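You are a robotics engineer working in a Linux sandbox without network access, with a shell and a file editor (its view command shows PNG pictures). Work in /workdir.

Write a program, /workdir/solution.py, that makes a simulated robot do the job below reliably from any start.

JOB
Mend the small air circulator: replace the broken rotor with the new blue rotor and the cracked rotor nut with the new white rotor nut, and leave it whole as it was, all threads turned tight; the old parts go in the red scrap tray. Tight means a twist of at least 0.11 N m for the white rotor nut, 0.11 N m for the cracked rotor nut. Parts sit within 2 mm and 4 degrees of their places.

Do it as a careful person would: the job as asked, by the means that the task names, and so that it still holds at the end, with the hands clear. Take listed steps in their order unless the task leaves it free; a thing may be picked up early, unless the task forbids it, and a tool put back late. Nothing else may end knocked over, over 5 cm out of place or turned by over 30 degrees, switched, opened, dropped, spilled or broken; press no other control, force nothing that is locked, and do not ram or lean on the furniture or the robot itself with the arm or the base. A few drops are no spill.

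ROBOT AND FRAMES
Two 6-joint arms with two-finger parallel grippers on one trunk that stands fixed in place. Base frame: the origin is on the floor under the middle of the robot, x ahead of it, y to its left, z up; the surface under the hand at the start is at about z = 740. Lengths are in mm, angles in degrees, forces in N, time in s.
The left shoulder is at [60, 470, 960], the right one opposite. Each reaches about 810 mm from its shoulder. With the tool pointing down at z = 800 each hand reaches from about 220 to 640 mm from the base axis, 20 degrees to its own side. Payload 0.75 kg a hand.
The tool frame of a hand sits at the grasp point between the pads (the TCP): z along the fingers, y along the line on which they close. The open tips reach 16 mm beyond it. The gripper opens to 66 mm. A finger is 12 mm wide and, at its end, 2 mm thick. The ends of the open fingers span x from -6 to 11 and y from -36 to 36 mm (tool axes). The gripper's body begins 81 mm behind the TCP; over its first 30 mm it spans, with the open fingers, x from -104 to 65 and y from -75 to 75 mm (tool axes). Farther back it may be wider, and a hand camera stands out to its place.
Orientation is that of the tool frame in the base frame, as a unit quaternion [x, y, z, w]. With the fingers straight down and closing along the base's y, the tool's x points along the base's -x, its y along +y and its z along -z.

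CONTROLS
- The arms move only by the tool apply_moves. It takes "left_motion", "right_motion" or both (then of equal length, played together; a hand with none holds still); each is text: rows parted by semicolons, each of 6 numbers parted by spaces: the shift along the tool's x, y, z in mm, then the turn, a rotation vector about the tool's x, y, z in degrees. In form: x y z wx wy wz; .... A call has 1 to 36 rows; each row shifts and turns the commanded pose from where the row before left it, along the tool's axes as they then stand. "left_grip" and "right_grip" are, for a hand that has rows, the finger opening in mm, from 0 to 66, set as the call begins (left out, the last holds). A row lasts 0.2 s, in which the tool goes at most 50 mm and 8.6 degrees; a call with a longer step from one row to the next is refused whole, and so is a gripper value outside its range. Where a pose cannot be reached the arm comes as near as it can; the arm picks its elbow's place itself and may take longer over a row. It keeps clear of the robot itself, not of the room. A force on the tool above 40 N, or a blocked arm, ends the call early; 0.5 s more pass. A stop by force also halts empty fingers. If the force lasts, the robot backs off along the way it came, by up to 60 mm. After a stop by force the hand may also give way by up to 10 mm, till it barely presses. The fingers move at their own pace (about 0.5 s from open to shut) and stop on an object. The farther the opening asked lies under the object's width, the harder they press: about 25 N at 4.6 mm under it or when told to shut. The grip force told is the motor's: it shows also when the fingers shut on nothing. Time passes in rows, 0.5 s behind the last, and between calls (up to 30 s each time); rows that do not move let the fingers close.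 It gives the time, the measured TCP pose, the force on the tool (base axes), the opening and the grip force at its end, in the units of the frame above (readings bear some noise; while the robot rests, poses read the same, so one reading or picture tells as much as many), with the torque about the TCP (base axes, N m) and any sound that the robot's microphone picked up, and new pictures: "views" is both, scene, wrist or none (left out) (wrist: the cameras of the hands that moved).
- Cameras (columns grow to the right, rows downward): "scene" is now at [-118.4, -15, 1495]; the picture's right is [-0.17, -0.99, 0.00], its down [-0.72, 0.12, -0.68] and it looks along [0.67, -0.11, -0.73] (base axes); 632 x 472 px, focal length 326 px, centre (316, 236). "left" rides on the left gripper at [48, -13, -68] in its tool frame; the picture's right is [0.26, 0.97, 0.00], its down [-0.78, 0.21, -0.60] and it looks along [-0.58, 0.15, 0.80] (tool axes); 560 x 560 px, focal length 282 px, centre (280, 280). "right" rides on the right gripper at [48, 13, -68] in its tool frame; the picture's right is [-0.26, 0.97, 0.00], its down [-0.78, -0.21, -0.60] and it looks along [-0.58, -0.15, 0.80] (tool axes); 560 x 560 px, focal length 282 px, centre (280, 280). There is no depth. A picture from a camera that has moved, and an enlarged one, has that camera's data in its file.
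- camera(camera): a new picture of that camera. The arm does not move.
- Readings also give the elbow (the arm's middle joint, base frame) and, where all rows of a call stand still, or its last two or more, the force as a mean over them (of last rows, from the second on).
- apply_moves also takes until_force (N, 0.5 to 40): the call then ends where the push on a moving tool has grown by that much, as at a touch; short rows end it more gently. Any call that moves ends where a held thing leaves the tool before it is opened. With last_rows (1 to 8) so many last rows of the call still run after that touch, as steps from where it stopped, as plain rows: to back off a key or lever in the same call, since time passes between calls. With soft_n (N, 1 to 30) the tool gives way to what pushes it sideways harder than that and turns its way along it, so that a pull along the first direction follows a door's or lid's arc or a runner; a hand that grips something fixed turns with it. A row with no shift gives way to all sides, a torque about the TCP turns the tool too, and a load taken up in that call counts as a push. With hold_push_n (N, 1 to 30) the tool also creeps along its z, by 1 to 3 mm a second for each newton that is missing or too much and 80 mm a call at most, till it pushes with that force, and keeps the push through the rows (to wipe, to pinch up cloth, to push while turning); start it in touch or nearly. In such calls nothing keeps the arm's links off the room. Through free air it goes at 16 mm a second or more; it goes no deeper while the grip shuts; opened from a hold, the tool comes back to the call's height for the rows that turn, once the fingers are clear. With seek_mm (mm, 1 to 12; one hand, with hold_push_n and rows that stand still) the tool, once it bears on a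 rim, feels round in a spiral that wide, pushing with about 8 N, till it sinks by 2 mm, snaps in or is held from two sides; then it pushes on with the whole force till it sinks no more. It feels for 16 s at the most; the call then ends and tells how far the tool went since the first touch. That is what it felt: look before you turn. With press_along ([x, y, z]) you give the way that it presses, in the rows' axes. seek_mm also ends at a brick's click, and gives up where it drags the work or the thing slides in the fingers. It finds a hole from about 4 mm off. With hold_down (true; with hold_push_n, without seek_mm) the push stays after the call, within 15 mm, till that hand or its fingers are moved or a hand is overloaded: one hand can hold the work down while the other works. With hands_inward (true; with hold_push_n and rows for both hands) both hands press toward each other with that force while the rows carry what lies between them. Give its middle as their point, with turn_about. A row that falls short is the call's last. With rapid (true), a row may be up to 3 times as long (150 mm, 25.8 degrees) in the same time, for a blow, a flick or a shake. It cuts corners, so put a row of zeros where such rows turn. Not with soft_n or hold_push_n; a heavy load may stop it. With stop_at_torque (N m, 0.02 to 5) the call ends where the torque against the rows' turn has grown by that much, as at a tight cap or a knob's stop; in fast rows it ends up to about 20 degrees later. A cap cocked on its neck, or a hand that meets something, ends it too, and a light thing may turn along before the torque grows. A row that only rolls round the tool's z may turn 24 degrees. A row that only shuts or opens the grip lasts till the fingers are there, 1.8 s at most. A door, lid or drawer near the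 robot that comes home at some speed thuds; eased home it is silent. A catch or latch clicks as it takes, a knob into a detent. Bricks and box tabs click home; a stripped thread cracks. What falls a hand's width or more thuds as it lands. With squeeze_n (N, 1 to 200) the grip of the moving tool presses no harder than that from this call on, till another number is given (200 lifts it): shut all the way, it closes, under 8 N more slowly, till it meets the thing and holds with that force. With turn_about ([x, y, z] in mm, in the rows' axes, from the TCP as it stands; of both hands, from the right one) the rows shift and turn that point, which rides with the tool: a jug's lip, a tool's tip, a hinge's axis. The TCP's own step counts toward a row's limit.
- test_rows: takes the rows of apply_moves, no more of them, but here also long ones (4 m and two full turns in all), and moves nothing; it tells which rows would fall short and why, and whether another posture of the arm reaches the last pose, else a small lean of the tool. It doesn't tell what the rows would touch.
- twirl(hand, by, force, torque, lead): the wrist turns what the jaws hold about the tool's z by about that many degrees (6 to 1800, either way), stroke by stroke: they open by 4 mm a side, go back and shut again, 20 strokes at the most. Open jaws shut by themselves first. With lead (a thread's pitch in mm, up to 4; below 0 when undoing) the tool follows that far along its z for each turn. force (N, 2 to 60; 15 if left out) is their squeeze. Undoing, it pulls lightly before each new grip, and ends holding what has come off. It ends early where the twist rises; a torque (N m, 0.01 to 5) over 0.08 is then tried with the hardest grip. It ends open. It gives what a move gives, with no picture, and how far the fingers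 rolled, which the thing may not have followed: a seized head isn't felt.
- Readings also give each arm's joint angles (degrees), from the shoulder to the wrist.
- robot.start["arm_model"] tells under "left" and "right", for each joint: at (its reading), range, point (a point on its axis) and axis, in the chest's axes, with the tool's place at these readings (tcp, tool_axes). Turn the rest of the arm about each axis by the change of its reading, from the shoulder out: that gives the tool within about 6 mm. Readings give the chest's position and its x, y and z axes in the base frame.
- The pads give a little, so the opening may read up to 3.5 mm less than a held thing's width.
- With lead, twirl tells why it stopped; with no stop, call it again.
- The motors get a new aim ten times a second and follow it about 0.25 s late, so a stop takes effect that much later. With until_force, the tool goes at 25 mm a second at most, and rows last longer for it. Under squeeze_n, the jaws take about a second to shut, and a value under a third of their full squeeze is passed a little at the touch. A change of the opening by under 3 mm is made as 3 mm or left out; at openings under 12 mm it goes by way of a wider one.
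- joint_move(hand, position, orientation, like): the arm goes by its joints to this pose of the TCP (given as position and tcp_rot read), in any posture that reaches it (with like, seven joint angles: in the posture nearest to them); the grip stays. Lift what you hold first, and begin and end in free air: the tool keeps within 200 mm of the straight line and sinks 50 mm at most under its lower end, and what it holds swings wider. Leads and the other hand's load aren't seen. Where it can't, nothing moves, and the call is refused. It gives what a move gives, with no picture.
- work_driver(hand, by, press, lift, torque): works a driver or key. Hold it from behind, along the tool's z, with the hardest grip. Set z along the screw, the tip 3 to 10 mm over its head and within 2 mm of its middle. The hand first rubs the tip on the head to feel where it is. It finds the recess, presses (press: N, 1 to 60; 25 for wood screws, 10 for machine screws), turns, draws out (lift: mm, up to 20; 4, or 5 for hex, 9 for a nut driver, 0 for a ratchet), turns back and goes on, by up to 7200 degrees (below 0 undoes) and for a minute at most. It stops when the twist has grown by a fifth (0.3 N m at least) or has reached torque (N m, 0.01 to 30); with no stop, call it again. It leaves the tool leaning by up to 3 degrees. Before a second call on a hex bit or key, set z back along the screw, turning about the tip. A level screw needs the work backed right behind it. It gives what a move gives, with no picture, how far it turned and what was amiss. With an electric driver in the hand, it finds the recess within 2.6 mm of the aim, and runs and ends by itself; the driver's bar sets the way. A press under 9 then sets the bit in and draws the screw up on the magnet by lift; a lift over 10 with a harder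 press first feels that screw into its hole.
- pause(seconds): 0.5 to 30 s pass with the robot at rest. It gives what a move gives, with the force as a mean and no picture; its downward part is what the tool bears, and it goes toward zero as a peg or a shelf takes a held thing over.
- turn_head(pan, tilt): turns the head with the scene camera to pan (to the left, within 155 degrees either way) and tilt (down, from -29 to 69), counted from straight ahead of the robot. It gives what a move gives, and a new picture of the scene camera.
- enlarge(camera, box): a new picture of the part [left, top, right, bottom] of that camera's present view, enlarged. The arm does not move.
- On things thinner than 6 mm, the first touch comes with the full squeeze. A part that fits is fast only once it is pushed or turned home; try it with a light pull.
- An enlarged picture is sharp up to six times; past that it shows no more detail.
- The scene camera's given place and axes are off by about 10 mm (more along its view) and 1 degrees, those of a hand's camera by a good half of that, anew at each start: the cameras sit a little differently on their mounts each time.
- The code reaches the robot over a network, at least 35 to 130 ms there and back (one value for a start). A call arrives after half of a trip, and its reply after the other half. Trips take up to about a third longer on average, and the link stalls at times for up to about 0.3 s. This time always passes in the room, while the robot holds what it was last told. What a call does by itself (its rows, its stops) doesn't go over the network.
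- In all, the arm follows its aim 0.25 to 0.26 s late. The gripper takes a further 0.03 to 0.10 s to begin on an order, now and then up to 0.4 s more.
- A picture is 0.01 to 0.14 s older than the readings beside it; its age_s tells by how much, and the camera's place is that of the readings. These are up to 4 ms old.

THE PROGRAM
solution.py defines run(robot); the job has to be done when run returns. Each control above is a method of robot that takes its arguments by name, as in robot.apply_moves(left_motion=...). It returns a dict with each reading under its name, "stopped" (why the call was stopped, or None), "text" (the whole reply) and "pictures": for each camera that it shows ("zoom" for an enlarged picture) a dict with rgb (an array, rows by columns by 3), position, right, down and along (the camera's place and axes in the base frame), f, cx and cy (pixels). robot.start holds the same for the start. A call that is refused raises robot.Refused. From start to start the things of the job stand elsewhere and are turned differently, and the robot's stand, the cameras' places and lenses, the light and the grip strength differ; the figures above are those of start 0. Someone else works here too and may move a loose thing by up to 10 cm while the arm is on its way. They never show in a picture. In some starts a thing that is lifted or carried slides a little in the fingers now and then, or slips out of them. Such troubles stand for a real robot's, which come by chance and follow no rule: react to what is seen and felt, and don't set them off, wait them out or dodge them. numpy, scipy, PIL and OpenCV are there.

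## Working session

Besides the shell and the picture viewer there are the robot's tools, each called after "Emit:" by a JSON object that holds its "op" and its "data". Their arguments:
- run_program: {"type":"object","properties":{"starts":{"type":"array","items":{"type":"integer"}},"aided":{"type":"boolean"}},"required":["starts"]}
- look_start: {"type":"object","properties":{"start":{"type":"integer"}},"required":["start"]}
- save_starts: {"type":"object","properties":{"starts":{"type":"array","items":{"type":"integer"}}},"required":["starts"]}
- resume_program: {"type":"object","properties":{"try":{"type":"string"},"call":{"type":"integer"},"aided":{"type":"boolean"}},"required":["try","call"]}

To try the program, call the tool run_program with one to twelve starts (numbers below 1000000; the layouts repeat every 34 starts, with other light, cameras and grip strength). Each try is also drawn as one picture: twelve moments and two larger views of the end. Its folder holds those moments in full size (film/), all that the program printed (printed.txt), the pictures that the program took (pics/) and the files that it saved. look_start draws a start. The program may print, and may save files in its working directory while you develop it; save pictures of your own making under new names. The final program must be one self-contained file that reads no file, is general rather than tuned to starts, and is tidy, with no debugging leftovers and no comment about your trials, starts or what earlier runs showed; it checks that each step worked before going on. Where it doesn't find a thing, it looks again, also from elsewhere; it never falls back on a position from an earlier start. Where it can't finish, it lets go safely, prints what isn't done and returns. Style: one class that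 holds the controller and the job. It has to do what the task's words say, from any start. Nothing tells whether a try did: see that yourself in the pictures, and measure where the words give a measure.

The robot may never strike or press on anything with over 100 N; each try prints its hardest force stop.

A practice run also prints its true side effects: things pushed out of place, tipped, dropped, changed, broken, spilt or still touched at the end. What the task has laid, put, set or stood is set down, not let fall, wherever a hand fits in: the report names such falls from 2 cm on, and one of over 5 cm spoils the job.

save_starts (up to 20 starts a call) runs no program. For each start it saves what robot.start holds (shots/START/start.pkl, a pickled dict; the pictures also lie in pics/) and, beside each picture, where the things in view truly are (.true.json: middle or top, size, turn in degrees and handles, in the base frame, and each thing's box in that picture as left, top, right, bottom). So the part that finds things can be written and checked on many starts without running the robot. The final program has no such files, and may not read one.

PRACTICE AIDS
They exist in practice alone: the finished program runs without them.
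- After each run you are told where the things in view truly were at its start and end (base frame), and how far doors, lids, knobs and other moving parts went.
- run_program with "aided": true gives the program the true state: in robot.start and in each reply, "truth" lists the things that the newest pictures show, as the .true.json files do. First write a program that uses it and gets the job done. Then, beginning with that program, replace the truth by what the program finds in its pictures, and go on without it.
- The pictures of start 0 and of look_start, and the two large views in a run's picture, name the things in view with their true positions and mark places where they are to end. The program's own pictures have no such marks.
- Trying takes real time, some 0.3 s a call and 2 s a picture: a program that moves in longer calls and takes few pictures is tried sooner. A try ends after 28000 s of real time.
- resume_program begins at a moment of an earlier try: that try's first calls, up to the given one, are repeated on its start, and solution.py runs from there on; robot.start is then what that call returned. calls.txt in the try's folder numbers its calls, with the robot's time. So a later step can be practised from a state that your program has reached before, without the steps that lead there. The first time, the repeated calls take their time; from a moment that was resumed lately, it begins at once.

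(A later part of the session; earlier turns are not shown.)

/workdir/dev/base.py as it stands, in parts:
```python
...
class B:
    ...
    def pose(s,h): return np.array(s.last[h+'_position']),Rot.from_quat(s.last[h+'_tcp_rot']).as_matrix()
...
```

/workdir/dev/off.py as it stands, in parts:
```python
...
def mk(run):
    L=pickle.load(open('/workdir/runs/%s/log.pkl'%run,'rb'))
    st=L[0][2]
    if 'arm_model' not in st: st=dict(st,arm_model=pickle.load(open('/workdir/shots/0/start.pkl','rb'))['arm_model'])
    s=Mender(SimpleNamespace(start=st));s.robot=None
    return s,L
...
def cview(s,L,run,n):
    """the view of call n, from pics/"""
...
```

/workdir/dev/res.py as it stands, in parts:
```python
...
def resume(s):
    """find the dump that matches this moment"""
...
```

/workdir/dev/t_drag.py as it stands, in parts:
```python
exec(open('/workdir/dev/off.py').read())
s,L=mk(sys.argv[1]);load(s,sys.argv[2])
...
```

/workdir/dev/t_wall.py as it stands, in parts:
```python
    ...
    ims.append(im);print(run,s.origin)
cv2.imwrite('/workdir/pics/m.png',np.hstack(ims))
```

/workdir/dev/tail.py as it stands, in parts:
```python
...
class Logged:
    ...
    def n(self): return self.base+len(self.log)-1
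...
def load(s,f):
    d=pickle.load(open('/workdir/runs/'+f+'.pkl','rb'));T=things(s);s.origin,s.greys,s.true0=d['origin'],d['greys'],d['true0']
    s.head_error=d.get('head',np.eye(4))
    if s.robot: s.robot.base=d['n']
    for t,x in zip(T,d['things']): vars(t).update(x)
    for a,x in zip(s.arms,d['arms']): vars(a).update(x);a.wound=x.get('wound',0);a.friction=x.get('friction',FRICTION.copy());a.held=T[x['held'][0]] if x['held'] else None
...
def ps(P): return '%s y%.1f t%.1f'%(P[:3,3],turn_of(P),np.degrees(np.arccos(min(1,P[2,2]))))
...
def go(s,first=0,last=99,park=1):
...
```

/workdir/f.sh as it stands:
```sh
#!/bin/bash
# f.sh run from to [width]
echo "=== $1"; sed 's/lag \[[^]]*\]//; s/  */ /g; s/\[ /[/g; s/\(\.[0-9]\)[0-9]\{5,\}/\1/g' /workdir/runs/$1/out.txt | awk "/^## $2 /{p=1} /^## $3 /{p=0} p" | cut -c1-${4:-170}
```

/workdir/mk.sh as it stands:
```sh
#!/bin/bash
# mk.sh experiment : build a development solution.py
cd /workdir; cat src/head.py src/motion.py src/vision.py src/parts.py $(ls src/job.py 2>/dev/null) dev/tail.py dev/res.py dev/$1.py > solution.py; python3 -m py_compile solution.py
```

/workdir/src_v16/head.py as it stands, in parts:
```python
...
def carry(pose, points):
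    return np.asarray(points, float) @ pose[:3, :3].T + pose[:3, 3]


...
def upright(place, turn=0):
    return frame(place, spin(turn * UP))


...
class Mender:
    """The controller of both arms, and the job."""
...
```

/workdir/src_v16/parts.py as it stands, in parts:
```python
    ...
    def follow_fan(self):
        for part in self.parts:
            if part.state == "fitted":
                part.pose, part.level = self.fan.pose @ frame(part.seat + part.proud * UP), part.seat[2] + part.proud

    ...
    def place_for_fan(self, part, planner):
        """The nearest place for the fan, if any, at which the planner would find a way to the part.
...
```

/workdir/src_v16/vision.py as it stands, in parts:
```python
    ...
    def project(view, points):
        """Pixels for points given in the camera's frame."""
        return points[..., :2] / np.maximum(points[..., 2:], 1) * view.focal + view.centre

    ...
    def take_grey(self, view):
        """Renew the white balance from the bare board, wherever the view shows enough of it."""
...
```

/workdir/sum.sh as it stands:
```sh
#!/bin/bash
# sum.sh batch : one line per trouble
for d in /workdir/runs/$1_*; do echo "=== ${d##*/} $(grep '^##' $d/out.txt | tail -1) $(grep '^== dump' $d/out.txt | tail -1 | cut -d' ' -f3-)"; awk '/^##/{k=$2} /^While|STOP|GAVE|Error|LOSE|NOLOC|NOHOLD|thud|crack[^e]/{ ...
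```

```bash
cd /workdir && sed -n 74,82p dev/tail.py && sed -n 140,166p dev/tail.py && cat dev/y2.py && cat src/vision.py
```

```text
    def sight_scene(arm,view,share):
        last['before']=None;ok=M.sight_scene(s,arm,view,share);save('cal');print('%s%d/%.2f'%('' if ok else 'NO',last['r'].hits,last['r'].share),end=' ');return ok
    def search(t):
        M.search(s,t);print('   search',t.name,ps(t.pose),'T',truth(s,t.name))
    def plan(arm,part,places,leans=range(0,51,5)):
        return M.plan(s,arm,part,places,leans)
    def approach(arm,part,heading,lean,roll=0):
        print('  ',s.robot.n(),'approach',arm.name,part.name,'hd %.0f lean %d roll %d'%(heading,lean,roll));return M.approach(s,arm,part,heading,lean,roll)
    def shut_on(arm,part):
        finally:
            if last['fits']:
                sh,P=max(last['fits'],key=lambda f:f[0]);cv2.imwrite('x_%03d.jpg'%s.robot.n(),overlay(s,last['V'],part,P))
                print('  ',s.robot.n(),'examine',part.name,'s%.2f'%sh,'mid',carry(P,part.height/2*UP),'t%.0f'%tilt_of(P),'T',[((t['centre']-s.true0).round().tolist(),t['tilt']) for t in s.robot.log[-1][2].get('truth',[]) if t['name']==TN.get(part.name,part.name)])
    def plan_fallen(part):
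        r=M.plan_fallen(s,part)
        if not r: return r
        a,l,P=r;print('   planfallen',a.name,'rel',l,'tool tilt %.0f'%(180-tilt_of(P)),'q',s.joints_for(a,P).round(),'room %.0f'%s.clearance(a,part,P));return a,l,P
    for f in (look_round,match_views,examine,plan_fallen,land,pin_patches,tint_map,let_go,lose,match,locate,measure_hold,sight_scene,search,approach,shut_on,creep,twist,settle,lower): setattr(s,f.__name__,f)
VERBOSE=False
def go(s,first=0,last=99,park=1):
    for k,(name,step) in list(enumerate(s.steps()))[first:last]:
        print('##',k,name);s.stepno=k
        def noisy():
            try: step()
            except Setback as e:
                print('  SETBACK',s.robot.n(),[(p.name,p.state,ps(p.pose),truth(s,p.name)) for p in s.parts if 0 and p.state=='missing' or p.name in str(e) and 'slipped' in str(e)]);raise
        if not s.attempt(name,noisy): print('GAVE UP');return 1
        dump(s,'s%02d'%(k+1))
    for a in s.arms*park: s.park(a)
def run(robot):
    r=Logged(robot); out=sys.stdout; sys.stdout=open('out.txt','w',buffering=1); t0=time.time()
    try:
        s=Mender(r);spy(s);s.true0=np.array([[*t['centre'][:2],749] for t in s.now.get('truth',[]) if t['name']=='small fan body']+[[0,0,749]])[0]
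        main(s)
    except Exception: traceback.print_exc(file=sys.stdout)
    finally: print('real time',round(time.time()-t0),'cpu',round(time.process_time()));r.save(); sys.stdout.close(); sys.stdout=out
def main(s):
    go(s,resume(s),LAST)
LAST=99;VERBOSE=False
    # ------------------------------------------------------------------ seeing

    def picture(self, camera, box=None):
        """A new white-balanced picture, in which the board's grey is about one."""
        if box is None:
            shot = self.call("camera", camera=camera)["pictures"][camera]
        else:
            shot = self.call("enlarge", camera=camera, box=[int(v) for v in box])["pictures"]["zoom"]
        return self.develop(camera, shot)

    def develop(self, camera, shot):
        image = cv2.GaussianBlur(shot["rgb"].astype(np.float32), (0, 0), 0.7)
        if camera not in self.greys:
            pixels = image[::4, ::4].reshape(-1, 3)
            level = pixels.mean(1)
            pixels = pixels[(level > 60) & (level < 215)]
            tint = np.ptp(pixels, axis=1) / pixels.mean(1)
            self.greys[camera] = np.median(pixels[tint <= np.percentile(tint, 30)], axis=0)
        axes = Rotation.from_matrix(np.transpose([shot["right"], shot["down"], shot["along"]])).as_matrix()
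        return SimpleNamespace(image=image / self.greys[camera], focal=shot["f"], camera=camera,
                               centre=np.array([shot["cx"], shot["cy"]]), size=np.array(image.shape[1::-1]),
                               pose=frame(shot["position"] - self.origin, axes),
                               hidden=np.zeros(image.shape[:2], np.uint8))

    def hide(self, view, points):
        """Leave out of the view all that lies behind the hull of these points, given in the camera's frame."""
        points = np.c_[points[:, :2], np.maximum(points[:, 2], 5)]
        cv2.fillConvexPoly(view.hidden, cv2.convexHull(self.project(view, points).astype(np.int32)), 1)

    def look(self, arm, place=None):
        """A picture from the hand's camera, with its calibrated pose; round a given place, enlarged twice."""
        box = None
        if place is not None:
            ray = carry(inv(self.tool(arm) @ self.lens(arm, arm.fit)), place)
            middle = np.clip(ray[:2] / max(ray[2], 1) * 282 + 280, 140, 420).round()
            box = np.r_[middle - 140, middle + 140]
        return self.place_view(arm, self.picture(arm.name, box))

    def overview(self):
        """A picture of the whole work place from the head's camera, with its calibrated pose."""
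        view = self.picture("scene", [96, 71, 536, 401])
        view.pose = view.pose @ self.head_error
        self.take_grey(view)
        return view

    def place_view(self, arm, view):
        lens = self.lens(arm, arm.fit)
        view.pose, view.q, view.hidden = self.tool(arm) @ lens, arm.q, 0 * view.hidden
        for side in (1, -1):
            self.hide(view, carry(inv(lens), (FINGER_HULL + [0, arm.gap / 2, 0]) * [1, side, 1]))
        return view

    @staticmethod
    def project(view, points):
        """Pixels for points given in the camera's frame."""
        return points[..., :2] / np.maximum(points[..., 2:], 1) * view.focal + view.centre

    @staticmethod
    def sample(image, pixels):
        pixels = np.clip(pixels - 0.5, -9, 9999).astype(np.float32)
        colours = cv2.remap(image, pixels, None, cv2.INTER_LINEAR, borderMode=cv2.BORDER_REPLICATE)
        return np.dstack([colours, np.log((colours[..., 0] + 0.08) / (colours[..., 1] + 0.08))])

    def shown(self, view, pixels):
        """Which pixels lie in the picture and clear of the fingers."""
        inside = ((pixels > 3) & (pixels < view.size - 3)).all(-1)
        index = np.clip(pixels, 0, view.size - 1).astype(int)
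        return inside & (view.hidden[index[..., 1], index[..., 0]] == 0)

    def take_grey(self, view):
        """Renew the white balance from the bare board, wherever the view shows enough of it."""
        x, y = np.meshgrid(np.arange(-165, 130, 8.0), np.arange(-290, 260, 8.0))
        pixels = self.project(view, carry(inv(view.pose), np.dstack([x, y, 0 * x])))
        colours = self.sample(view.image, pixels)[self.shown(view, pixels) & (np.hypot(x, y) > 130), :3]
        tints = np.log(colours + 0.02) - np.log(colours + 0.02).mean(1, keepdims=True)
        colours = colours[(np.abs(tints).max(1) < 0.2) & (colours.mean(1) > 0.45)]
        if len(colours) > 150:
            grey = np.median(colours, axis=0)
            self.greys[view.camera] = self.greys[view.camera] * grey
            view.image = view.image / grey

    def level_view(self, view, centre, span, cell):
        """The view laid on a level grid around the centre: its colours, which of them are shown, and their places."""
        steps = np.arange(-int(span / cell), int(span / cell) + 1) * cell
        x, y = np.meshgrid(steps, steps)
        places = np.dstack([x, y, 0 * x]) + centre
        pixels = self.project(view, carry(inv(view.pose), places))
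        return self.sample(view.image, pixels), self.shown(view, pixels), places

    def blob_map(self, view, colour, centre, radius, span, cell):
        """How well a level disc of this colour and size stands out, on a grid around the centre."""
        margin = int(3 * radius / cell)
        colours, shown, places = self.level_view(view, centre, span + margin * cell, cell)
        score = shown * (cv2.GaussianBlur(colours @ colour, (0, 0), 0.55 * radius / cell)
                         - cv2.GaussianBlur(colours @ colour, (0, 0), 1.4 * radius / cell))
        return score[margin:-margin, margin:-margin], places[margin:-margin, margin:-margin]

    def tint_map(self, view, thing, centre, span):
        """How well a patch of the thing's tint stands out, however it may lie, on a grid around the centre."""
        colours, shown, places = self.level_view(view, centre + 0.7 * thing.height * UP, span, 2)
        red, green, blue = np.log(colours[..., :3] + 0.08).transpose(2, 0, 1)
        misses = np.dstack([red - green, blue - green, 0.6 * green]) - thing.tint
        likeness = np.exp(-(misses ** 2).sum(-1) / max(0.03, 0.1 * norm(thing.tint[:2]) ** 2))
        for pin in self.pins:
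            shown &= (pin.state != "fitted") | (norm((places - self.seat_of(pin))[..., :2], axis=-1) > 24)
        return (cv2.GaussianBlur(likeness * shown, (0, 0), thing.patch / 4)
                - cv2.GaussianBlur(likeness, (0, 0), thing.patch)), places

    def scan(self, view, thing, pose, span, turns):
        """Try a thing's outline at shifts and turns round a pose. Gives the best score and its pose."""
        steps = np.arange(-(span // thing.pitch), span // thing.pitch + 1) * thing.pitch
        shifts = np.array([[x, y, 0] for x in steps for y in steps])
        best = (-1, pose)
        for turn in turns:
            turned = pose @ upright(0, turn)
            outline = placed(turned, thing.outline(carry(inv(turned), view.pose[:3, 3])))
            outline = outline[::len(outline) // 100 + 1]
            inner, outer = (self.project(view, carry(inv(view.pose), shifts[:, None] + outline[:, :3] + side))
                            for side in (-thing.pitch * outline[:, 6:9], thing.pitch * outline[:, 6:9]))
            drops = contrast(self.sample(view.image, inner), self.sample(view.image, outer), outline[:, 9:])
            scores = (np.clip(drops / 0.25, -0.3, 1) * self.shown(view, inner) * self.shown(view, outer)).mean(1)
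            scores -= abs(turn) * 2e-4
            if scores.max() > best[0]:
                best = (scores.max(), shifted(turned, shifts[scores.argmax()]))
        return best

    def find_edges(self, view, relative, outline, reach):
        """Search across each point of the outline for the place where its colour ends."""
        points = carry(relative, outline[:, :3])
        pixels = self.project(view, points)
        tangents, outs = (self.project(view, points + 0.01 * outline[:, k:k + 3] @ relative[:3, :3].T) - pixels
                          for k in (3, 6))
        normals = np.c_[-tangents[:, 1], tangents[:, 0]] / (norm(tangents, axis=1)[:, None] + 1e-12)
        normals *= np.sign((outs * normals).sum(1))[:, None]
        offsets = np.arange(-reach - 3, reach + 3.01, 0.5)
        colours = self.sample(view.image, pixels[:, None] + normals[:, None] * offsets[:, None])
        drops = contrast(colours[:, 3:-9], colours[:, 9:-3], outline[:, None, 9:])
        falls = contrast(colours[:, :-2], colours[:, 2:], outline[:, None, 9:])
        best = (drops * (1 - 0.3 * (offsets[6:-6] / reach) ** 2)).argmax(1)
        window = best[:, None] + np.arange(2, 11)
        weights = np.maximum(np.take_along_axis(falls, window - 1, 1), 0) ** 2 + 1e-12
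        found = pixels + normals * ((weights * offsets[window]).sum(1) / weights.sum(1))[:, None]
        visible = self.shown(view, pixels) & (points[:, 2] > 15)
        return found, normals, visible, visible & (drops.max(1) > 0.07) & self.shown(view, found)

    def match(self, view, relative, shape, spread, reach, start=None, grain=1):
        """Fit a shape's pose in the camera's frame to the edges in the view.

        The spread (deviations or a covariance, in the shape's frame) tells how sure the given pose is;
        reach and grain, in pixels, how far off its edges may lie at first and in the end.
        """
        prior = inv(spread if np.ndim(spread) == 2 else np.diag(np.square(spread)))
        step = np.zeros(6) if start is None else start
        reaches = [max(grain + 1, reach * 0.65 ** k) for k in range(int(np.log(max(reach / 2, 1)) / 0.43) + 3)]
        for reach in reaches:
            outline = shape(inv(relative @ nudge(step))[:3, 3])
            found, normals, visible, good = self.find_edges(view, relative @ nudge(step), outline, reach)

            def misses(x):
                pixels = self.project(view, carry(relative @ nudge(x), outline[good, :3]))
                return ((pixels - found[good]) * normals[good]).sum(1)

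            scale = max(grain / 2, reach / 5)
            for _ in range(4):
                miss, jacobian = slopes(misses, step)
                weights = 1 / (scale ** 2 + miss ** 2) / 3
                information = jacobian.T @ (jacobian * weights[:, None])
                step = step - np.linalg.solve(information + prior, jacobian.T @ (weights * miss) + prior @ step)
        pose = relative @ nudge(step)
        miss, jacobian = slopes(lambda x: misses(step_of(nudge(step) @ nudge(x))), np.zeros(6))
        weights = 1 / (scale ** 2 + miss ** 2) / 3
        hits = int((np.abs(miss) < grain).sum())
        return SimpleNamespace(pose=pose, hits=hits, share=hits / max(visible.sum(), 1), odds=step @ prior @ step,
                               information=jacobian.T @ (jacobian * weights[:, None]),
                               gradient=jacobian.T @ (weights * miss))

    # ------------------------------------------------------------------ calibrating

    def seen_from(self, arm, q, fit):
        """The work frame in the camera's frame; without joint angles, the tool's frame in it."""
        lens = self.lens(arm, fit)
        return inv(lens if q is None else self.tool(arm, q, fit) @ lens)

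    def expected(self, arm, q):
        """What seen_from gives with the present calibration, and the covariance of that."""
        relative = self.seen_from(arm, q, arm.fit)
        jacobian = slopes(lambda fit: step_of(inv(relative) @ self.seen_from(arm, q, fit)), arm.fit)[1]
        return relative, jacobian @ arm.doubt @ jacobian.T + self.view_noise(relative, q)

    @staticmethod
    def view_noise(relative, q):
        """The scatter that no calibration explains, as a covariance in the seen frame."""
        if q is None:
            return np.diag(np.square([0.4, 0.4, 0.4, 0.4, 0.4, 0.4]))
        ahead = relative.copy()
        ahead[2, 3] -= 80
        jacobian = slopes(lambda x: step_of(inv(ahead) @ nudge(x) @ ahead), np.zeros(6))[1]
        return jacobian @ np.diag(VIEW_NOISE ** 2) @ jacobian.T

    def learn(self, arm, q, result):
        """Add a matched view to the arm's calibration, and fit the calibration to all views."""
        damping = inv(np.eye(6) + result.information @ self.view_noise(result.pose, q))
        arm.views.append((q, inv(result.pose), damping @ result.information, damping @ result.gradient))
        for _ in range(2):
            information, gradient = np.diag(FIT_SPREAD ** -2), arm.fit / FIT_SPREAD ** 2
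            for q, back, weight, pull in arm.views:
                miss, jacobian = slopes(lambda fit: step_of(back @ self.seen_from(arm, q, fit)), arm.fit)
                information = information + jacobian.T @ weight @ jacobian
                gradient = gradient + jacobian.T @ (weight @ miss + pull)
            arm.doubt = inv(information)
            arm.fit = arm.fit - arm.doubt @ gradient

    def sight_fingers(self, arm, view):
        """Find the camera's place on the hand from the outline of the open fingers. Tells whether it did."""
        outline = np.vstack([
            edge(*(ends + [0, arm.gap / 2, 0]) * [1, side, 1], np.multiply(out, [1, side, 1]), DARK, count)
            for ends, out, count in zip(FINGER_EDGES, ([1, 1, 0], [0, -1, 1], [-1, -1, 0]), (20, 6, 30))
            for side in (1, -1)])
        shade = SimpleNamespace(**vars(view))
        shade.image, shade.hidden = np.clip(view.image, 0.35, 0.8), 0 * view.hidden
        relative, spread = self.expected(arm, None)
        result = max((self.match(shade, relative, lambda eye: outline, spread, reach) for reach in (60, 35, 15)),
                     key=lambda result: result.hits - 2 * result.odds)
        if result.share > 0.75:
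            self.learn(arm, None, result)
            self.place_view(arm, view)
        return result.share > 0.75

    def sight_scene(self, arm, view, share):
        """Match the closed fan and the board in a view from the hand, and learn from it if this share of them fits."""
        relative, spread = self.expected(arm, view.q)
        view.pose = inv(relative)
        marks = self.scene_outline(view.pose[:3, 3])[::5, :3]
        marks = marks[self.shown(view, self.project(view, carry(relative, marks)))]
        if len(marks) < 6:
            return False
        jacobian = slopes(lambda x: self.project(view, carry(relative @ nudge(x), marks)).ravel(), np.zeros(6))[1]
        blur = np.sqrt(np.percentile(((jacobian @ spread) * jacobian).sum(1), 80))
        start = self.first_guess(view, relative, spread) if blur > 3 and len(arm.views) < 3 else None
        result = self.match(view, relative, self.scene_outline, 2 * spread, np.clip(3 * blur, 5, 12), start)
        if result.hits < 40 or result.share < share or result.odds > 25:
            return False
        self.learn(arm, view.q, result)
        return True

    @staticmethod
    def scene_outline(eye):
        """The edges of the board, the empty pin holders and the closed fan."""
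        (x0, y0), (x1, y1) = BOARD
        rim = ring(104.2 * UP, 82, WHITE, 120)
        return np.vstack([
            edge([x1, y0, 0], [x1, y1, 0], [1, 0, 0], DARK, 75), edge([x0, y0, 0], [x1, y0, 0], [0, -1, 0], DARK, 33),
            edge([x0, y1, 0], [x1, y1, 0], [0, 1, 0], DARK, 33), rim[np.abs(rim[:, 0]) > 14],
            far_side(ring(134.2 * UP, 20.9, TEAL, 48), eye),
            *[ring(holder + 12 * UP, 3.3, DARK, 24) for holder in HOLDERS],
            *[rectangle(holder + 12 * UP, (11.06, 11.06), ORANGE + WHITE, 10) for holder in HOLDERS],
            *[far_side(ring(lug + 115.9 * UP, 8.5, ORANGE, 32), eye) for lug in LUGS]])

    def first_guess(self, view, relative, spread):
        """A first step toward the fan's pose in the view, from the coloured hub and pins."""
        marks, pixels = [], []
        for colour, centre, radius in self.coloured_marks():
            score, places = self.blob_map(view, colour, centre, radius, 55, 1.5)
            best = np.unravel_index(score.argmax(), score.shape)
            if score[best] > 0.12:
                marks.append(centre)
                pixels.append(self.project(view, carry(relative, places[best])))
        step = np.zeros(6)
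        for scale in (40, 20, 10, 5, 3, 3) if marks else ():
            miss, jacobian = slopes(
                lambda x: (self.project(view, carry(relative @ nudge(x), marks)) - pixels).ravel(), step)
            weights = np.repeat(1 / (1 + (norm(miss.reshape(-1, 2), axis=1) / scale) ** 2), 2) / 9
            step = step - np.linalg.solve(jacobian.T @ (jacobian * weights[:, None]) + inv(spread),
                                          jacobian.T @ (weights * miss) + inv(spread) @ step)
        return step

    @staticmethod
    def coloured_marks():
        return [(TEAL, 133 * UP, 21)] + [(ORANGE, lug + 114 * UP, 9) for lug in LUGS]

    def find_fan(self):
        """Find the fan with the head's camera and put the work frame there."""
        self.call("turn_head", pan=-8, tilt=50)
        view = self.picture("scene", [96, 71, 536, 401])
        middle = np.array([480, -130, BOARD_HEIGHT]) - self.origin
        maps = [self.blob_map(view, colour, centre + middle, radius, 280, 3)
                for colour, centre, radius in self.coloured_marks()]
        score = np.prod([np.clip(score, 0, 0.4) for score, _ in maps], axis=0)
        best = np.unravel_index(score.argmax(), score.shape)
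        if score[best] < 0.08 ** 3:
            raise Setback("the fan isn't seen")
        shift = maps[0][1][best] * [1, 1, 0]
        self.origin, view.pose = self.origin + shift, shifted(view.pose, -shift)
        result = self.match(view, inv(view.pose), self.scene_outline, [6, 6, 12, 1.2, 1.2, 1.2], 10)
        if result.share < 0.4:
            raise Setback("the fan's board isn't seen")
        self.head_error = inv(result.pose @ view.pose)

    def calibrate(self, arm, outlooks):
        """Look at the scene from these outlooks; a doubtful view waits till the clear ones have been learnt."""
        doubtful, fingers = [], False
        for place, turn, lean, distance in outlooks:
            self.travel(arm, self.outlook(arm, place, turn, lean, distance), grip=66)
            view = self.look(arm, place if distance < 80 else None)
            if distance >= 80:
                self.take_grey(view)
                fingers = fingers or self.sight_fingers(arm, view)
            if not self.sight_scene(arm, view, 0.72):
                doubtful.append(view)
        if not fingers or sum(not self.sight_scene(arm, view, 0.5) for view in doubtful) > 0.4 * len(outlooks):
            arm.fit, arm.doubt, arm.views = np.zeros(18), np.diag(FIT_SPREAD ** 2), []
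            raise Setback("the %s hand's camera doesn't see the fan as expected" % arm.name)

    def outlook(self, arm, place, turn, lean, distance):
        """A pose that points at the place from a distance, shifted and leaning as far as the reach needs."""
        azimuth = self.azimuth(arm, place)
        for extra in np.arange(60) * np.sign(norm(place - self.mount(arm)[:3, 3]) - 400):
            pose = aim(place - 3 * extra * along(azimuth), azimuth + turn, lean + extra / 2 * (abs(turn) < 90))
            pose = pose @ frame(-distance * UP)
            if self.joints_for(arm, pose) is not None:
                break
        return pose
```

```bash
cd /workdir && ./sum.sh 101 130 12; ls runs | tail -12
cat > dev/d4.py <<'EOF'
def main(s):
    k=resume(s)
    def slide_fan(place):
        a=s.fan.pose
        try: Mender.slide_fan(s,place)
        finally: print('  SLIDE',s.robot.n(),ps(a),'to',place,'got',ps(s.fan.pose))
    s.slide_fan=slide_fan
    def survey():
        Mender.survey(s);print('   survey',s.robot.n(),ps(s.fan.pose))
    s.survey=survey
    rng=np.random.default_rng()
    block={}
    def plan(arm,part,places,leans=range(0,51,5)):
        if part.name in block:
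            p,D=block[part.name]
            if norm((places[0]-p)[:2])<20 and norm(s.fan.pose[:2,3])<D: return None
        return Mender.plan(s,arm,part,places,leans)
    s.plan=plan
    if go(s,k,4,0): return
    for st,part in ((4,s.new_rotor),(5,s.new_nut)):
        if k>st: continue
        for D in sorted([50,70,90,110,130],key=lambda d:rng.random()-d/100):
            block[part.name]=(part.pose[:3,3].copy(),D)
            if s.place_for_fan(part,s.handiest) is not None: break
        else: del block[part.name]
        print('  BLOCK',part.name,block.get(part.name))
        if go(s,st,st+1,0): return
    go(s,max(k,6),99)
VERBOSE=False
EOF
./mk.sh d4
```

```text
=== 101_start323 ## 4 fitting the blue rotor s05 call 405 t 688.9
=== 101_start340 ## 8 checking the work s09 call 1029 t 1670.1
 [5] 403 NOLOC white rotor nut h6 s0.09 o0 [-199.3 -45.4 -0. ] y-0.0 t0.0 T [-144, 2, 0] y108 t0
 [5] While screwing the white nut on tight: the white rotor nut isn't where it was seen.
 [6] While fitting the guard: the fan doesn't slide on its board.
 [6] While fitting the guard: the fan doesn't slide on its board.
 [6] While fitting the guard: the fan doesn't slide on its board.
 [6] While fitting the guard: the fan doesn't slide on its board.
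 [6] While fitting the guard: the fan doesn't slide on its board.
=== 101_start342 ## 8 checking the work s09 call 657 t 1054.5
=== 101_start345 ## 8 checking the work s09 call 837 t 1328.9
 [4] 344 NOLOC blue rotor h11 s0.08 o2 [32. 163. -1.3] y2.8 t0.5 T [-4, 184, 0] y0 t0
 [4] While fitting the blue rotor: the blue rotor isn't where it was seen.
 [5] 475 NOLOC white rotor nut h11 s0.16 o1 [-219.2 -114. 0. ] y0.0 t0.0 T [-167, -65, 0] y234 t0
 [5] While screwing the white nut on tight: the white rotor nut isn't where it was seen.
=== 101_start348 ## 4 fitting the blue rotor s05 call 384 t 679.0
=== 101_start350 ## 8 checking the work s09 call 791 t 1317.6
 [5] 436 NOLOC white rotor nut h19 s0.28 o3 [-217.1 -149.5 0.1] y0.0 t0.0 T [-153, -87, 0] y239 t0
 [5] While screwing the white nut on tight: the white rotor nut isn't where it was seen.
=== 101_start352 ## 8 checking the work s09 call 929 t 1446.0
 [5] 418 NOLOC white rotor nut h0 s0.00 o0 [0. -184.3 -0. ] y-0.0 t0.0 T [-21, -162, 0] y-8 t0
 [5] While screwing the white nut on tight: the white rotor nut isn't where it was seen.
 [5] While screwing the white nut on tight: the fan doesn't slide on its board.
 [6] While fitting the guard: the fan doesn't slide on its board.
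 [6] While fitting the guard: the fan doesn't slide on its board.
=== 101_start356 ## 5 screwing the white nut on tight s05 call 422 t 686.9
 [5] 465 NOLOC white rotor nut h18 s0.27 o0 [-198.2 -16. 0. ] y-0.0 t0.0 T [-169, 24, 0] y-23 t0
 [5] While screwing the white nut on tight: the white rotor nut isn't where it was seen.
 [5] 486 NOLOC white rotor nut h9 s0.13 o0 [-215.5 105.7 -5. ] y0.0 t0.2 T [-169, 24, 0] y-23 t0
 [5] While screwing the white nut on tight: the white rotor nut isn't where it was seen.
 [5] While screwing the white nut on tight: the fallen white rotor nut isn't found.
 [5] While screwing the white nut on tight: the fallen white rotor nut isn't found.
 [5] While screwing the white nut on tight: the fallen white rotor nut isn't found.
 [5] While screwing the white nut on tight: the fallen white rotor nut isn't found.
 [5] While screwing the white nut on tight: the fallen white rotor nut isn't found.
 [5] While screwing the white nut on tight: the fallen white rotor nut isn't found.
 [5] GAVE UP
=== 101_start360 ## 8 checking the work s09 call 956 t 1691.0
 [2] 290 NOLOC cracked rotor nut h11 s0.16 o1 [-172.2 97.7 -0.6] y62.5 t0.3 T [-72, 91, 0] y71 t0
 [2] While putting the cracked rotor nut in the tray: the cracked rotor nut isn't where it was seen.
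 [5] 444 NOLOC white rotor nut h5 s0.09 o0 [-196.3 -20.8 -0. ] y-0.0 t0.0 T [-135, -22, 0] y-58 t0
 [5] While screwing the white nut on tight: the white rotor nut isn't where it was seen.
 [5] 465 NOLOC white rotor nut h11 s0.16 o0 [-218.2 -15.4 -10.4] y0.0 t0.4 T [-135, -22, 0] y-58 t0
 [5] While screwing the white nut on tight: the white rotor nut isn't where it was seen.
 [5] 559 NOHOLD white rotor nut h25 s0.57 o2 d [0. 0. 0.] [0. 0. 0.] [80.6 -246.1 143.3] y16.1 t6.3 T [73, -248, 137] y13 t75
 [5] SOUND 561 thud
 [5] While screwing the white nut on tight: the fingers met something on the way to the white rotor nut.
=== 101_start363 ## 6 fitting the guard s06 call 608 t 980.6
 [5] 393 NOLOC white rotor nut h1 s0.01 o1 [-15.1 -168. 0.1] y-0.0 t0.0 T [-24, -134, 0] y21 t0
 [5] While screwing the white nut on tight: the white rotor nut isn't where it was seen.
 [6] While fitting the guard: the fan doesn't slide on its board.
 [6] While fitting the guard: the fan doesn't slide on its board.
 [6] While fitting the guard: the fan doesn't slide on its board.
 [6] While fitting the guard: the fan doesn't slide on its board.
 [6] While fitting the guard: the fan doesn't slide on its board.
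 [6] While fitting the guard: the fan doesn't slide on its board.
 [6] While fitting the guard: the fan doesn't slide on its board.
 [6] While fitting the guard: the fan doesn't slide on its board.
 [6] GAVE UP
=== 101_start368 ## 4 fitting the blue rotor s05 call 392 t 640.4
=== 101_start370 ## 4 fitting the blue rotor s05 call 427 t 696.6
101_start340
101_start342
101_start345
101_start348
101_start350
101_start352
101_start356
101_start360
101_start363
101_start368
101_start370
102_start348
```

```bash
cd /workdir && ./f.sh 101_start356 5 6 170 | head -60; cat dev/off.py; sed -n 106,112p dev/tail.py; ls runs/101_start356 | tr '\n' ' ' | cut -c1-2500
```

```text
=== 101_start356
## 5 screwing the white nut on tight
 460 approach right white rotor nut hd 166 lean 0 roll 0
 465 NOLOC white rotor nut h18 s0.27 o0 [-198.2 -16. 0. ] y-0.0 t0.0 T [-169, 24, 0] y-23 t0
 SETBACK 465 []
While screwing the white nut on tight: the white rotor nut isn't where it was seen.
 473 loc fan's rim h171 s0.95 o1 [-79.6 29.4 0.6] y-1.7 t0.3 T [-80, 29, 0] y-2 t0
 476 loc fan's rim h95 s0.90 o0 [-80.2 28.9 -0. ] y-1.7 t0.1 T [-80, 29, 0] y-2 t0
 476 loc fan h138 s0.98 o0 [-80.2 28.8 -0.1] y-1.7 t0.0 T [-80, 29, 0] y-2 t0
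 search white rotor nut [-214.5 96. -9. ] y-0.0 t0.0 T [-169, 24, 0] y-23 t0
 482 approach right white rotor nut hd 6 lean 10 roll 0
 486 NOLOC white rotor nut h9 s0.13 o0 [-215.5 105.7 -5. ] y0.0 t0.2 T [-169, 24, 0] y-23 t0
 SETBACK 486 []
While screwing the white nut on tight: the white rotor nut isn't where it was seen.
 493 loc fan's rim h171 s0.95 o0 [-80.1 29.4 1. ] y-1.7 t0.3 T [-80, 29, 0] y-2 t0
 496 loc fan's rim h92 s0.90 o0 [-80.3 28.8 0.1] y-1.7 t0.1 T [-80, 29, 0] y-2 t0
 496 loc fan h135 s0.98 o0 [-80.3 28.7 0.1] y-1.8 t0.1 T [-80, 29, 0] y-2 t0
 515 examine white rotor nut s0.25 mid [-211.9 60.6 -7.2] t89 T [([-169.0, 24.0, 9.0], 0)]
 search white rotor nut [-214.5 167.5 -9. ] y-0.0 t0.0 T [-169, 24, 0] y-23 t0
 569 examine white rotor nut s0.26 mid [-202.1 297.8 5.3] t90 T [([-169.0, 24.0, 9.0], 0)]
 search white rotor nut [-196.5 148. -9. ] y-0.0 t0.0 T [-169, 24, 0] y-23 t0
 614 examine white rotor nut s0.26 mid [-201.4 179.7 5.6] t90 T [([-169.0, 24.0, 9.0], 0)]
 search white rotor nut [-196. 146. -9.] y-0.0 t0.0 T [-169, 24, 0] y-23 t0
 658 examine white rotor nut s0.25 mid [-201.6 188.3 5.5] t92 T [([-169.0, 24.0, 9.0], 0)]
 search white rotor nut [-196.5 180. -9. ] y-0.0 t0.0 T [-169, 24, 0] y-23 t0
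 714 examine white rotor nut s0.26 mid [-199.8 288.9 -6.6] t89 T [([-169.0, 24.0, 9.0], 0)]
 SETBACK 714 []
While screwing the white nut on tight: the fallen white rotor nut isn't found.
 717 loc fan's rim h171 s0.95 o0 [-80.1 29.4 1. ] y-1.8 t0.3 T [-80, 29, 0] y-2 t0
 720 loc fan's rim h92 s0.89 o0 [-80.3 28.9 0.1] y-1.8 t0.1 T [-80, 29, 0] y-2 t0
 720 loc fan h134 s0.96 o0 [-80.3 28.9 0.1] y-1.8 t0.1 T [-80, 29, 0] y-2 t0
 SETBACK 720 []
While screwing the white nut on tight: the fallen white rotor nut isn't found.
 723 loc fan's rim h171 s0.95 o0 [-79.7 29.4 0.6] y-1.8 t0.3 T [-80, 29, 0] y-2 t0
 726 loc fan's rim h92 s0.89 o0 [-80.2 29. 0.1] y-1.8 t0.1 T [-80, 29, 0] y-2 t0
 726 loc fan h134 s0.97 o0 [-80.2 29. 0.1] y-1.8 t0.0 T [-80, 29, 0] y-2 t0
 SETBACK 726 []
While screwing the white nut on tight: the fallen white rotor nut isn't found.
 729 loc fan's rim h171 s0.95 o1 [-79.7 29.4 0.6] y-1.8 t0.3 T [-80, 29, 0] y-2 t0
 732 loc fan's rim h92 s0.89 o0 [-80.4 29. 0.1] y-1.8 t0.1 T [-80, 29, 0] y-2 t0
 732 loc fan h135 s0.97 o0 [-80.4 29. 0.1] y-1.8 t0.1 T [-80, 29, 0] y-2 t0
 SETBACK 732 []
While screwing the white nut on tight: the fallen white rotor nut isn't found.
 735 loc fan's rim h171 s0.95 o0 [-79.7 29.4 0.7] y-1.8 t0.3 T [-80, 29, 0] y-2 t0
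 738 loc fan's rim h91 s0.88 o0 [-80.3 29.1 0.3] y-1.8 t0.1 T [-80, 29, 0] y-2 t0
 738 loc fan h134 s0.96 o0 [-80.2 29.1 0.3] y-1.7 t0.0 T [-80, 29, 0] y-2 t0
 SETBACK 738 []
While screwing the white nut on tight: the fallen white rotor nut isn't found.
 741 loc fan's rim h171 s0.95 o0 [-79.7 29.4 0.6] y-1.7 t0.3 T [-80, 29, 0] y-2 t0
 744 loc fan's rim h92 s0.89 o0 [-80.2 29. 0.2] y-1.7 t0.1 T [-80, 29, 0] y-2 t0
 744 loc fan h134 s0.96 o0 [-80.2 29. 0.2] y-1.8 t0.0 T [-80, 29, 0] y-2 t0
 SETBACK 744 []
While screwing the white nut on tight: the fallen white rotor nut isn't found.
GAVE UP
real time 1068 cpu 90
"""offline helpers"""
import sys,pickle,glob,subprocess,numpy as np,cv2
sys.path.insert(0,'/workdir')
src=''.join(open('/workdir/src/%s.py'%n).read() for n in('head','motion','vision','parts','job'))+open('/workdir/dev/tail.py').read()
exec(src)
def mk(run):
    L=pickle.load(open('/workdir/runs/%s/log.pkl'%run,'rb'))
    st=L[0][2]
    if 'arm_model' not in st: st=dict(st,arm_model=pickle.load(open('/workdir/shots/0/start.pkl','rb'))['arm_model'])
    s=Mender(SimpleNamespace(start=st));s.robot=None
    return s,L
def lview(f):
    d=pickle.load(open(f,'rb'));v=SimpleNamespace(**d['view']);v.image=cv2.imdecode(d['png'],1)[...,::-1].astype(np.float32)/d['grey'];v.hidden=cv2.imdecode(d['hid'],0);return d,v
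import json
from PIL import Image
def cview(s,L,run,n):
    """the view of call n, from pics/"""
    f=sorted(glob.glob('/workdir/runs/%s/pics/*.png'%run))[3:][sum(bool(l[2].get('pictures')) for l in L[1:n])];kind=f.split('_')[-1][:-4]
    cam=L[n][1]['camera'];shot=dict(L[n][2]['pictures'][kind],rgb=np.array(Image.open(f).convert('RGB')))
    s.now=[l[2] for l in L[:n+1] if 'left_position' in l[2]][-1]
    for a in s.arms: s.read_arm(a)
    v=s.develop(cam,shot)
    if cam=='scene': v.pose=v.pose@s.head_error;return v
    return s.place_view(getattr(s,cam),v)
def xviews(f):
    d=pickle.load(open(f,'rb'));V=[]
    for e in d['views']:
        v=SimpleNamespace(**e['view']);v.image=cv2.imdecode(e['png'],1)[...,::-1].astype(np.float32)/e['grey'];v.hidden=cv2.imdecode(e['hid'],0);V.append(v)
    return d,V
        M.let_go(s,part)
        if part in s.pins: print('   letgo',st(s,s.right,s.pinch(part)),tr(s,'fan','guard','guard pin'))
    def tint_map(view,t,centre,span):
        r=M.tint_map(s,view,t,centre,span)
        if sys._getframe(1).f_code.co_name=='check_tray': print('   tint',t.name,'%.2f'%r[0].max(),r[1].reshape(-1,3)[r[0].argmax()],'T',truth(s,t.name))
        return r
    def land(arm,heading,offset=0):
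calls.txt film film.png log.pkl o_009.pkl o_009_cal.jpg o_012.pkl o_012_cal.jpg o_016.pkl o_016_cal.jpg o_019.pkl o_019_cal.jpg o_023.pkl o_023_cal.jpg o_026.pkl o_026_cal.jpg o_030.pkl o_030_cal.jpg o_035.pkl o_035_cal.jpg o_041.pkl o_041_cal.jpg o_047.pkl o_047_cal.jpg o_050.pkl o_050_cal.jpg o_053.pkl o_053_cal.jpg o_056.pkl o_056_cal.jpg o_065.pkl o_065_guard_pin.jpg o_085.pkl o_085_guard_pin.jpg o_105.pkl o_105_guard_pin.jpg o_123.pkl o_123_fan's_rim.jpg o_123_fan.jpg o_126.pkl o_126_fan's_rim.jpg o_150.pkl o_150_held_guard.jpg o_157.pkl o_157_guard.jpg o_161.pkl o_161_fan's_rim.jpg o_161_fan.jpg o_164.pkl o_164_fan's_rim.jpg o_165.pkl o_165_cracked_rotor_nut.jpg o_178.pkl o_178_fan's_rim.jpg o_181.pkl o_181_fan's_rim.jpg o_181_fan.jpg o_184.pkl o_184_fan's_rim.jpg o_185.pkl o_185_cracked_rotor_nut.jpg o_195.pkl o_195_fan's_rim.jpg o_204.pkl o_204_fan's_rim.jpg o_211.pkl o_211_fan's_rim.jpg o_218.pkl o_218_fan's_rim.jpg o_225.pkl o_225_fan's_rim.jpg o_236.pkl o_236_fan's_rim.jpg o_243.pkl o_243_fan's_rim.jpg o_250.pkl o_250_fan's_rim.jpg o_257.pkl o_257_fan's_rim.jpg o_265.pkl o_265_fan's_rim.jpg o_270.pkl o_270_held_cracked_rotor_nut.jpg o_280.pkl o_280_cracked_rotor_nut.jpg o_290.pkl o_290_scrap_tray.jpg o_293.pkl o_293_held_cracked_rotor_nut.jpg o_300.pkl o_300_scrap_tray.jpg o_304.pkl o_304_fan's_rim.jpg o_305.pkl o_305_broken_rotor.jpg o_315.pkl o_315_held_broken_rotor.jpg o_325.pkl o_325_broken_rotor.jpg o_339.pkl o_339_scrap_tray.jpg o_342.pkl o_342_held_broken_rotor.jpg o_349.pkl o_349_scrap_tray.jpg o_353.pkl o_353_blue_rotor.jpg o_364.pkl o_364_held_blue_rotor.jpg o_373.pkl o_373_fan's_rim.jpg o_373_fan.jpg o_377.pkl o_377_blue_rotor.jpg o_389.pkl o_389_held_blue_rotor.jpg o_421.pkl o_421_fan's_rim.jpg o_421_fan.jpg o_422.pkl o_422_blue_rotor.jpg o_425.pkl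 o_425_white_rotor_nut.jpg o_428.pkl o_428_fan's_rim.jpg o_428_fan.jpg o_441.pkl o_441_fan's_rim.jpg o_444.pkl o_444_fan's_rim.jpg o_444_fan.jpg o_459.pkl o_459_fan's_rim.jpg o_459_fan.jpg o_465.pkl o_465_white_rotor_nut.jpg o_473.pkl o_473_fan's_rim.jpg o_476.pkl o_476_fan's_rim.jpg o_476_fan.jpg o_486.pkl o_486_white_rotor_nut.jpg o_493.pkl o_493_fan's_rim.jpg o_496.pkl o_496_fan's_rim.jpg o_496_fan.jpg o_717.pkl o_717_fan's_rim.jpg o_720.pkl o_720_fan's_rim.jpg o_720_fan.jpg o_723.pkl o_723_fan's_rim.jpg o_726.pkl o_726_fan's_rim.jpg o_726_fan.jpg o_729.pkl o_729_fan's_rim.jpg o_732.pkl o_732_fan's_rim.jpg o_732_fan.jpg o_735.pkl o_735_fan's_rim.jpg o_738.pkl o_738_fan's_rim.jpg o_738_fa
```

```bash
cd /workdir && cat > /tmp/t1.py <<'EOF'
exec(open('/workdir/dev/off.py').read())
run='101_start356'
s,L=mk(run);s.robot=SimpleNamespace(base=0,log=[0]);
import os;os.chdir('/workdir/runs/'+run)
try: load(s,run+'/s05')
except Exception as e: print('load',e)
s.fan.pose=upright([-80,29,0],-2);s.follow_fan()
ns=[n for n in range(460,570) if L[n][2].get('pictures')]
print([(n,L[n][1]['camera']) for n in ns])
ims=[]
for n in ns:
    if n<477 or n>545: continue
    v=cview(s,L,run,n)
    if v.camera=='scene': s.take_grey(v)
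    im=np.clip(v.image*140,0,255).astype(np.uint8)[...,::-1].copy()
    p=s.project(v,carry(inv(v.pose),[-169,24,12]))
    cv2.circle(im,tuple(p.astype(int)),25,(0,0,255),1);cv2.putText(im,str(n),(5,25),0,1,(0,0,255),2)
    ims.append(cv2.resize(im,(400,400)))
while len(ims)%4: ims.append(0*ims[0])
cv2.imwrite('/workdir/pics/m.png',np.vstack([np.hstack(ims[i:i+4]) for i in range(0,len(ims),4)]))
EOF
python3 /tmp/t1.py; sed -n 23,35p dev/tail.py
```

```text
[(460, 'scene'), (465, 'right'), (473, 'scene'), (476, 'right'), (479, 'right'), (482, 'scene'), (486, 'right'), (493, 'scene'), (496, 'right'), (499, 'right'), (502, 'right'), (505, 'right'), (509, 'right'), (512, 'right'), (515, 'right'), (518, 'right'), (521, 'right'), (524, 'right'), (527, 'right'), (530, 'right'), (533, 'right'), (536, 'right'), (541, 'left'), (544, 'left'), (547, 'scene'), (551, 'left'), (554, 'left'), (558, 'left'), (562, 'left'), (566, 'left'), (569, 'left')]
def things(s): return [s.fan,s.tray,*s.parts]
def dump(s,name='state'):
    T=things(s)
    d=dict(head=s.head_error,origin=s.origin,greys=s.greys,true0=s.true0,n=s.robot.n(),arms=[{k:v for k,v in vars(a).items() if k!='held'}|{'held':[i for i,t in enumerate(T) if t is a.held]} for a in s.arms],
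           things=[{k:v for k,v in vars(t).items() if k in('pose','state','level','proud','refuted','in_hand','lean','latched','seen','shaken','width')} for t in T])
    pickle.dump(d,open(name+'.pkl','wb'));print('== dump',name,'call',s.robot.n(),'t',s.now['t'])
def load(s,f):
    d=pickle.load(open('/workdir/runs/'+f+'.pkl','rb'));T=things(s);s.origin,s.greys,s.true0=d['origin'],d['greys'],d['true0']
    s.head_error=d.get('head',np.eye(4))
    if s.robot: s.robot.base=d['n']
    for t,x in zip(T,d['things']): vars(t).update(x)
    for a,x in zip(s.arms,d['arms']): vars(a).update(x);a.wound=x.get('wound',0);a.friction=x.get('friction',FRICTION.copy());a.held=T[x['held'][0]] if x['held'] else None
TN={'guard':'front guard',"fan's rim":'small fan body','fan':'small fan body','scrap tray':'red scrap tray'}
```

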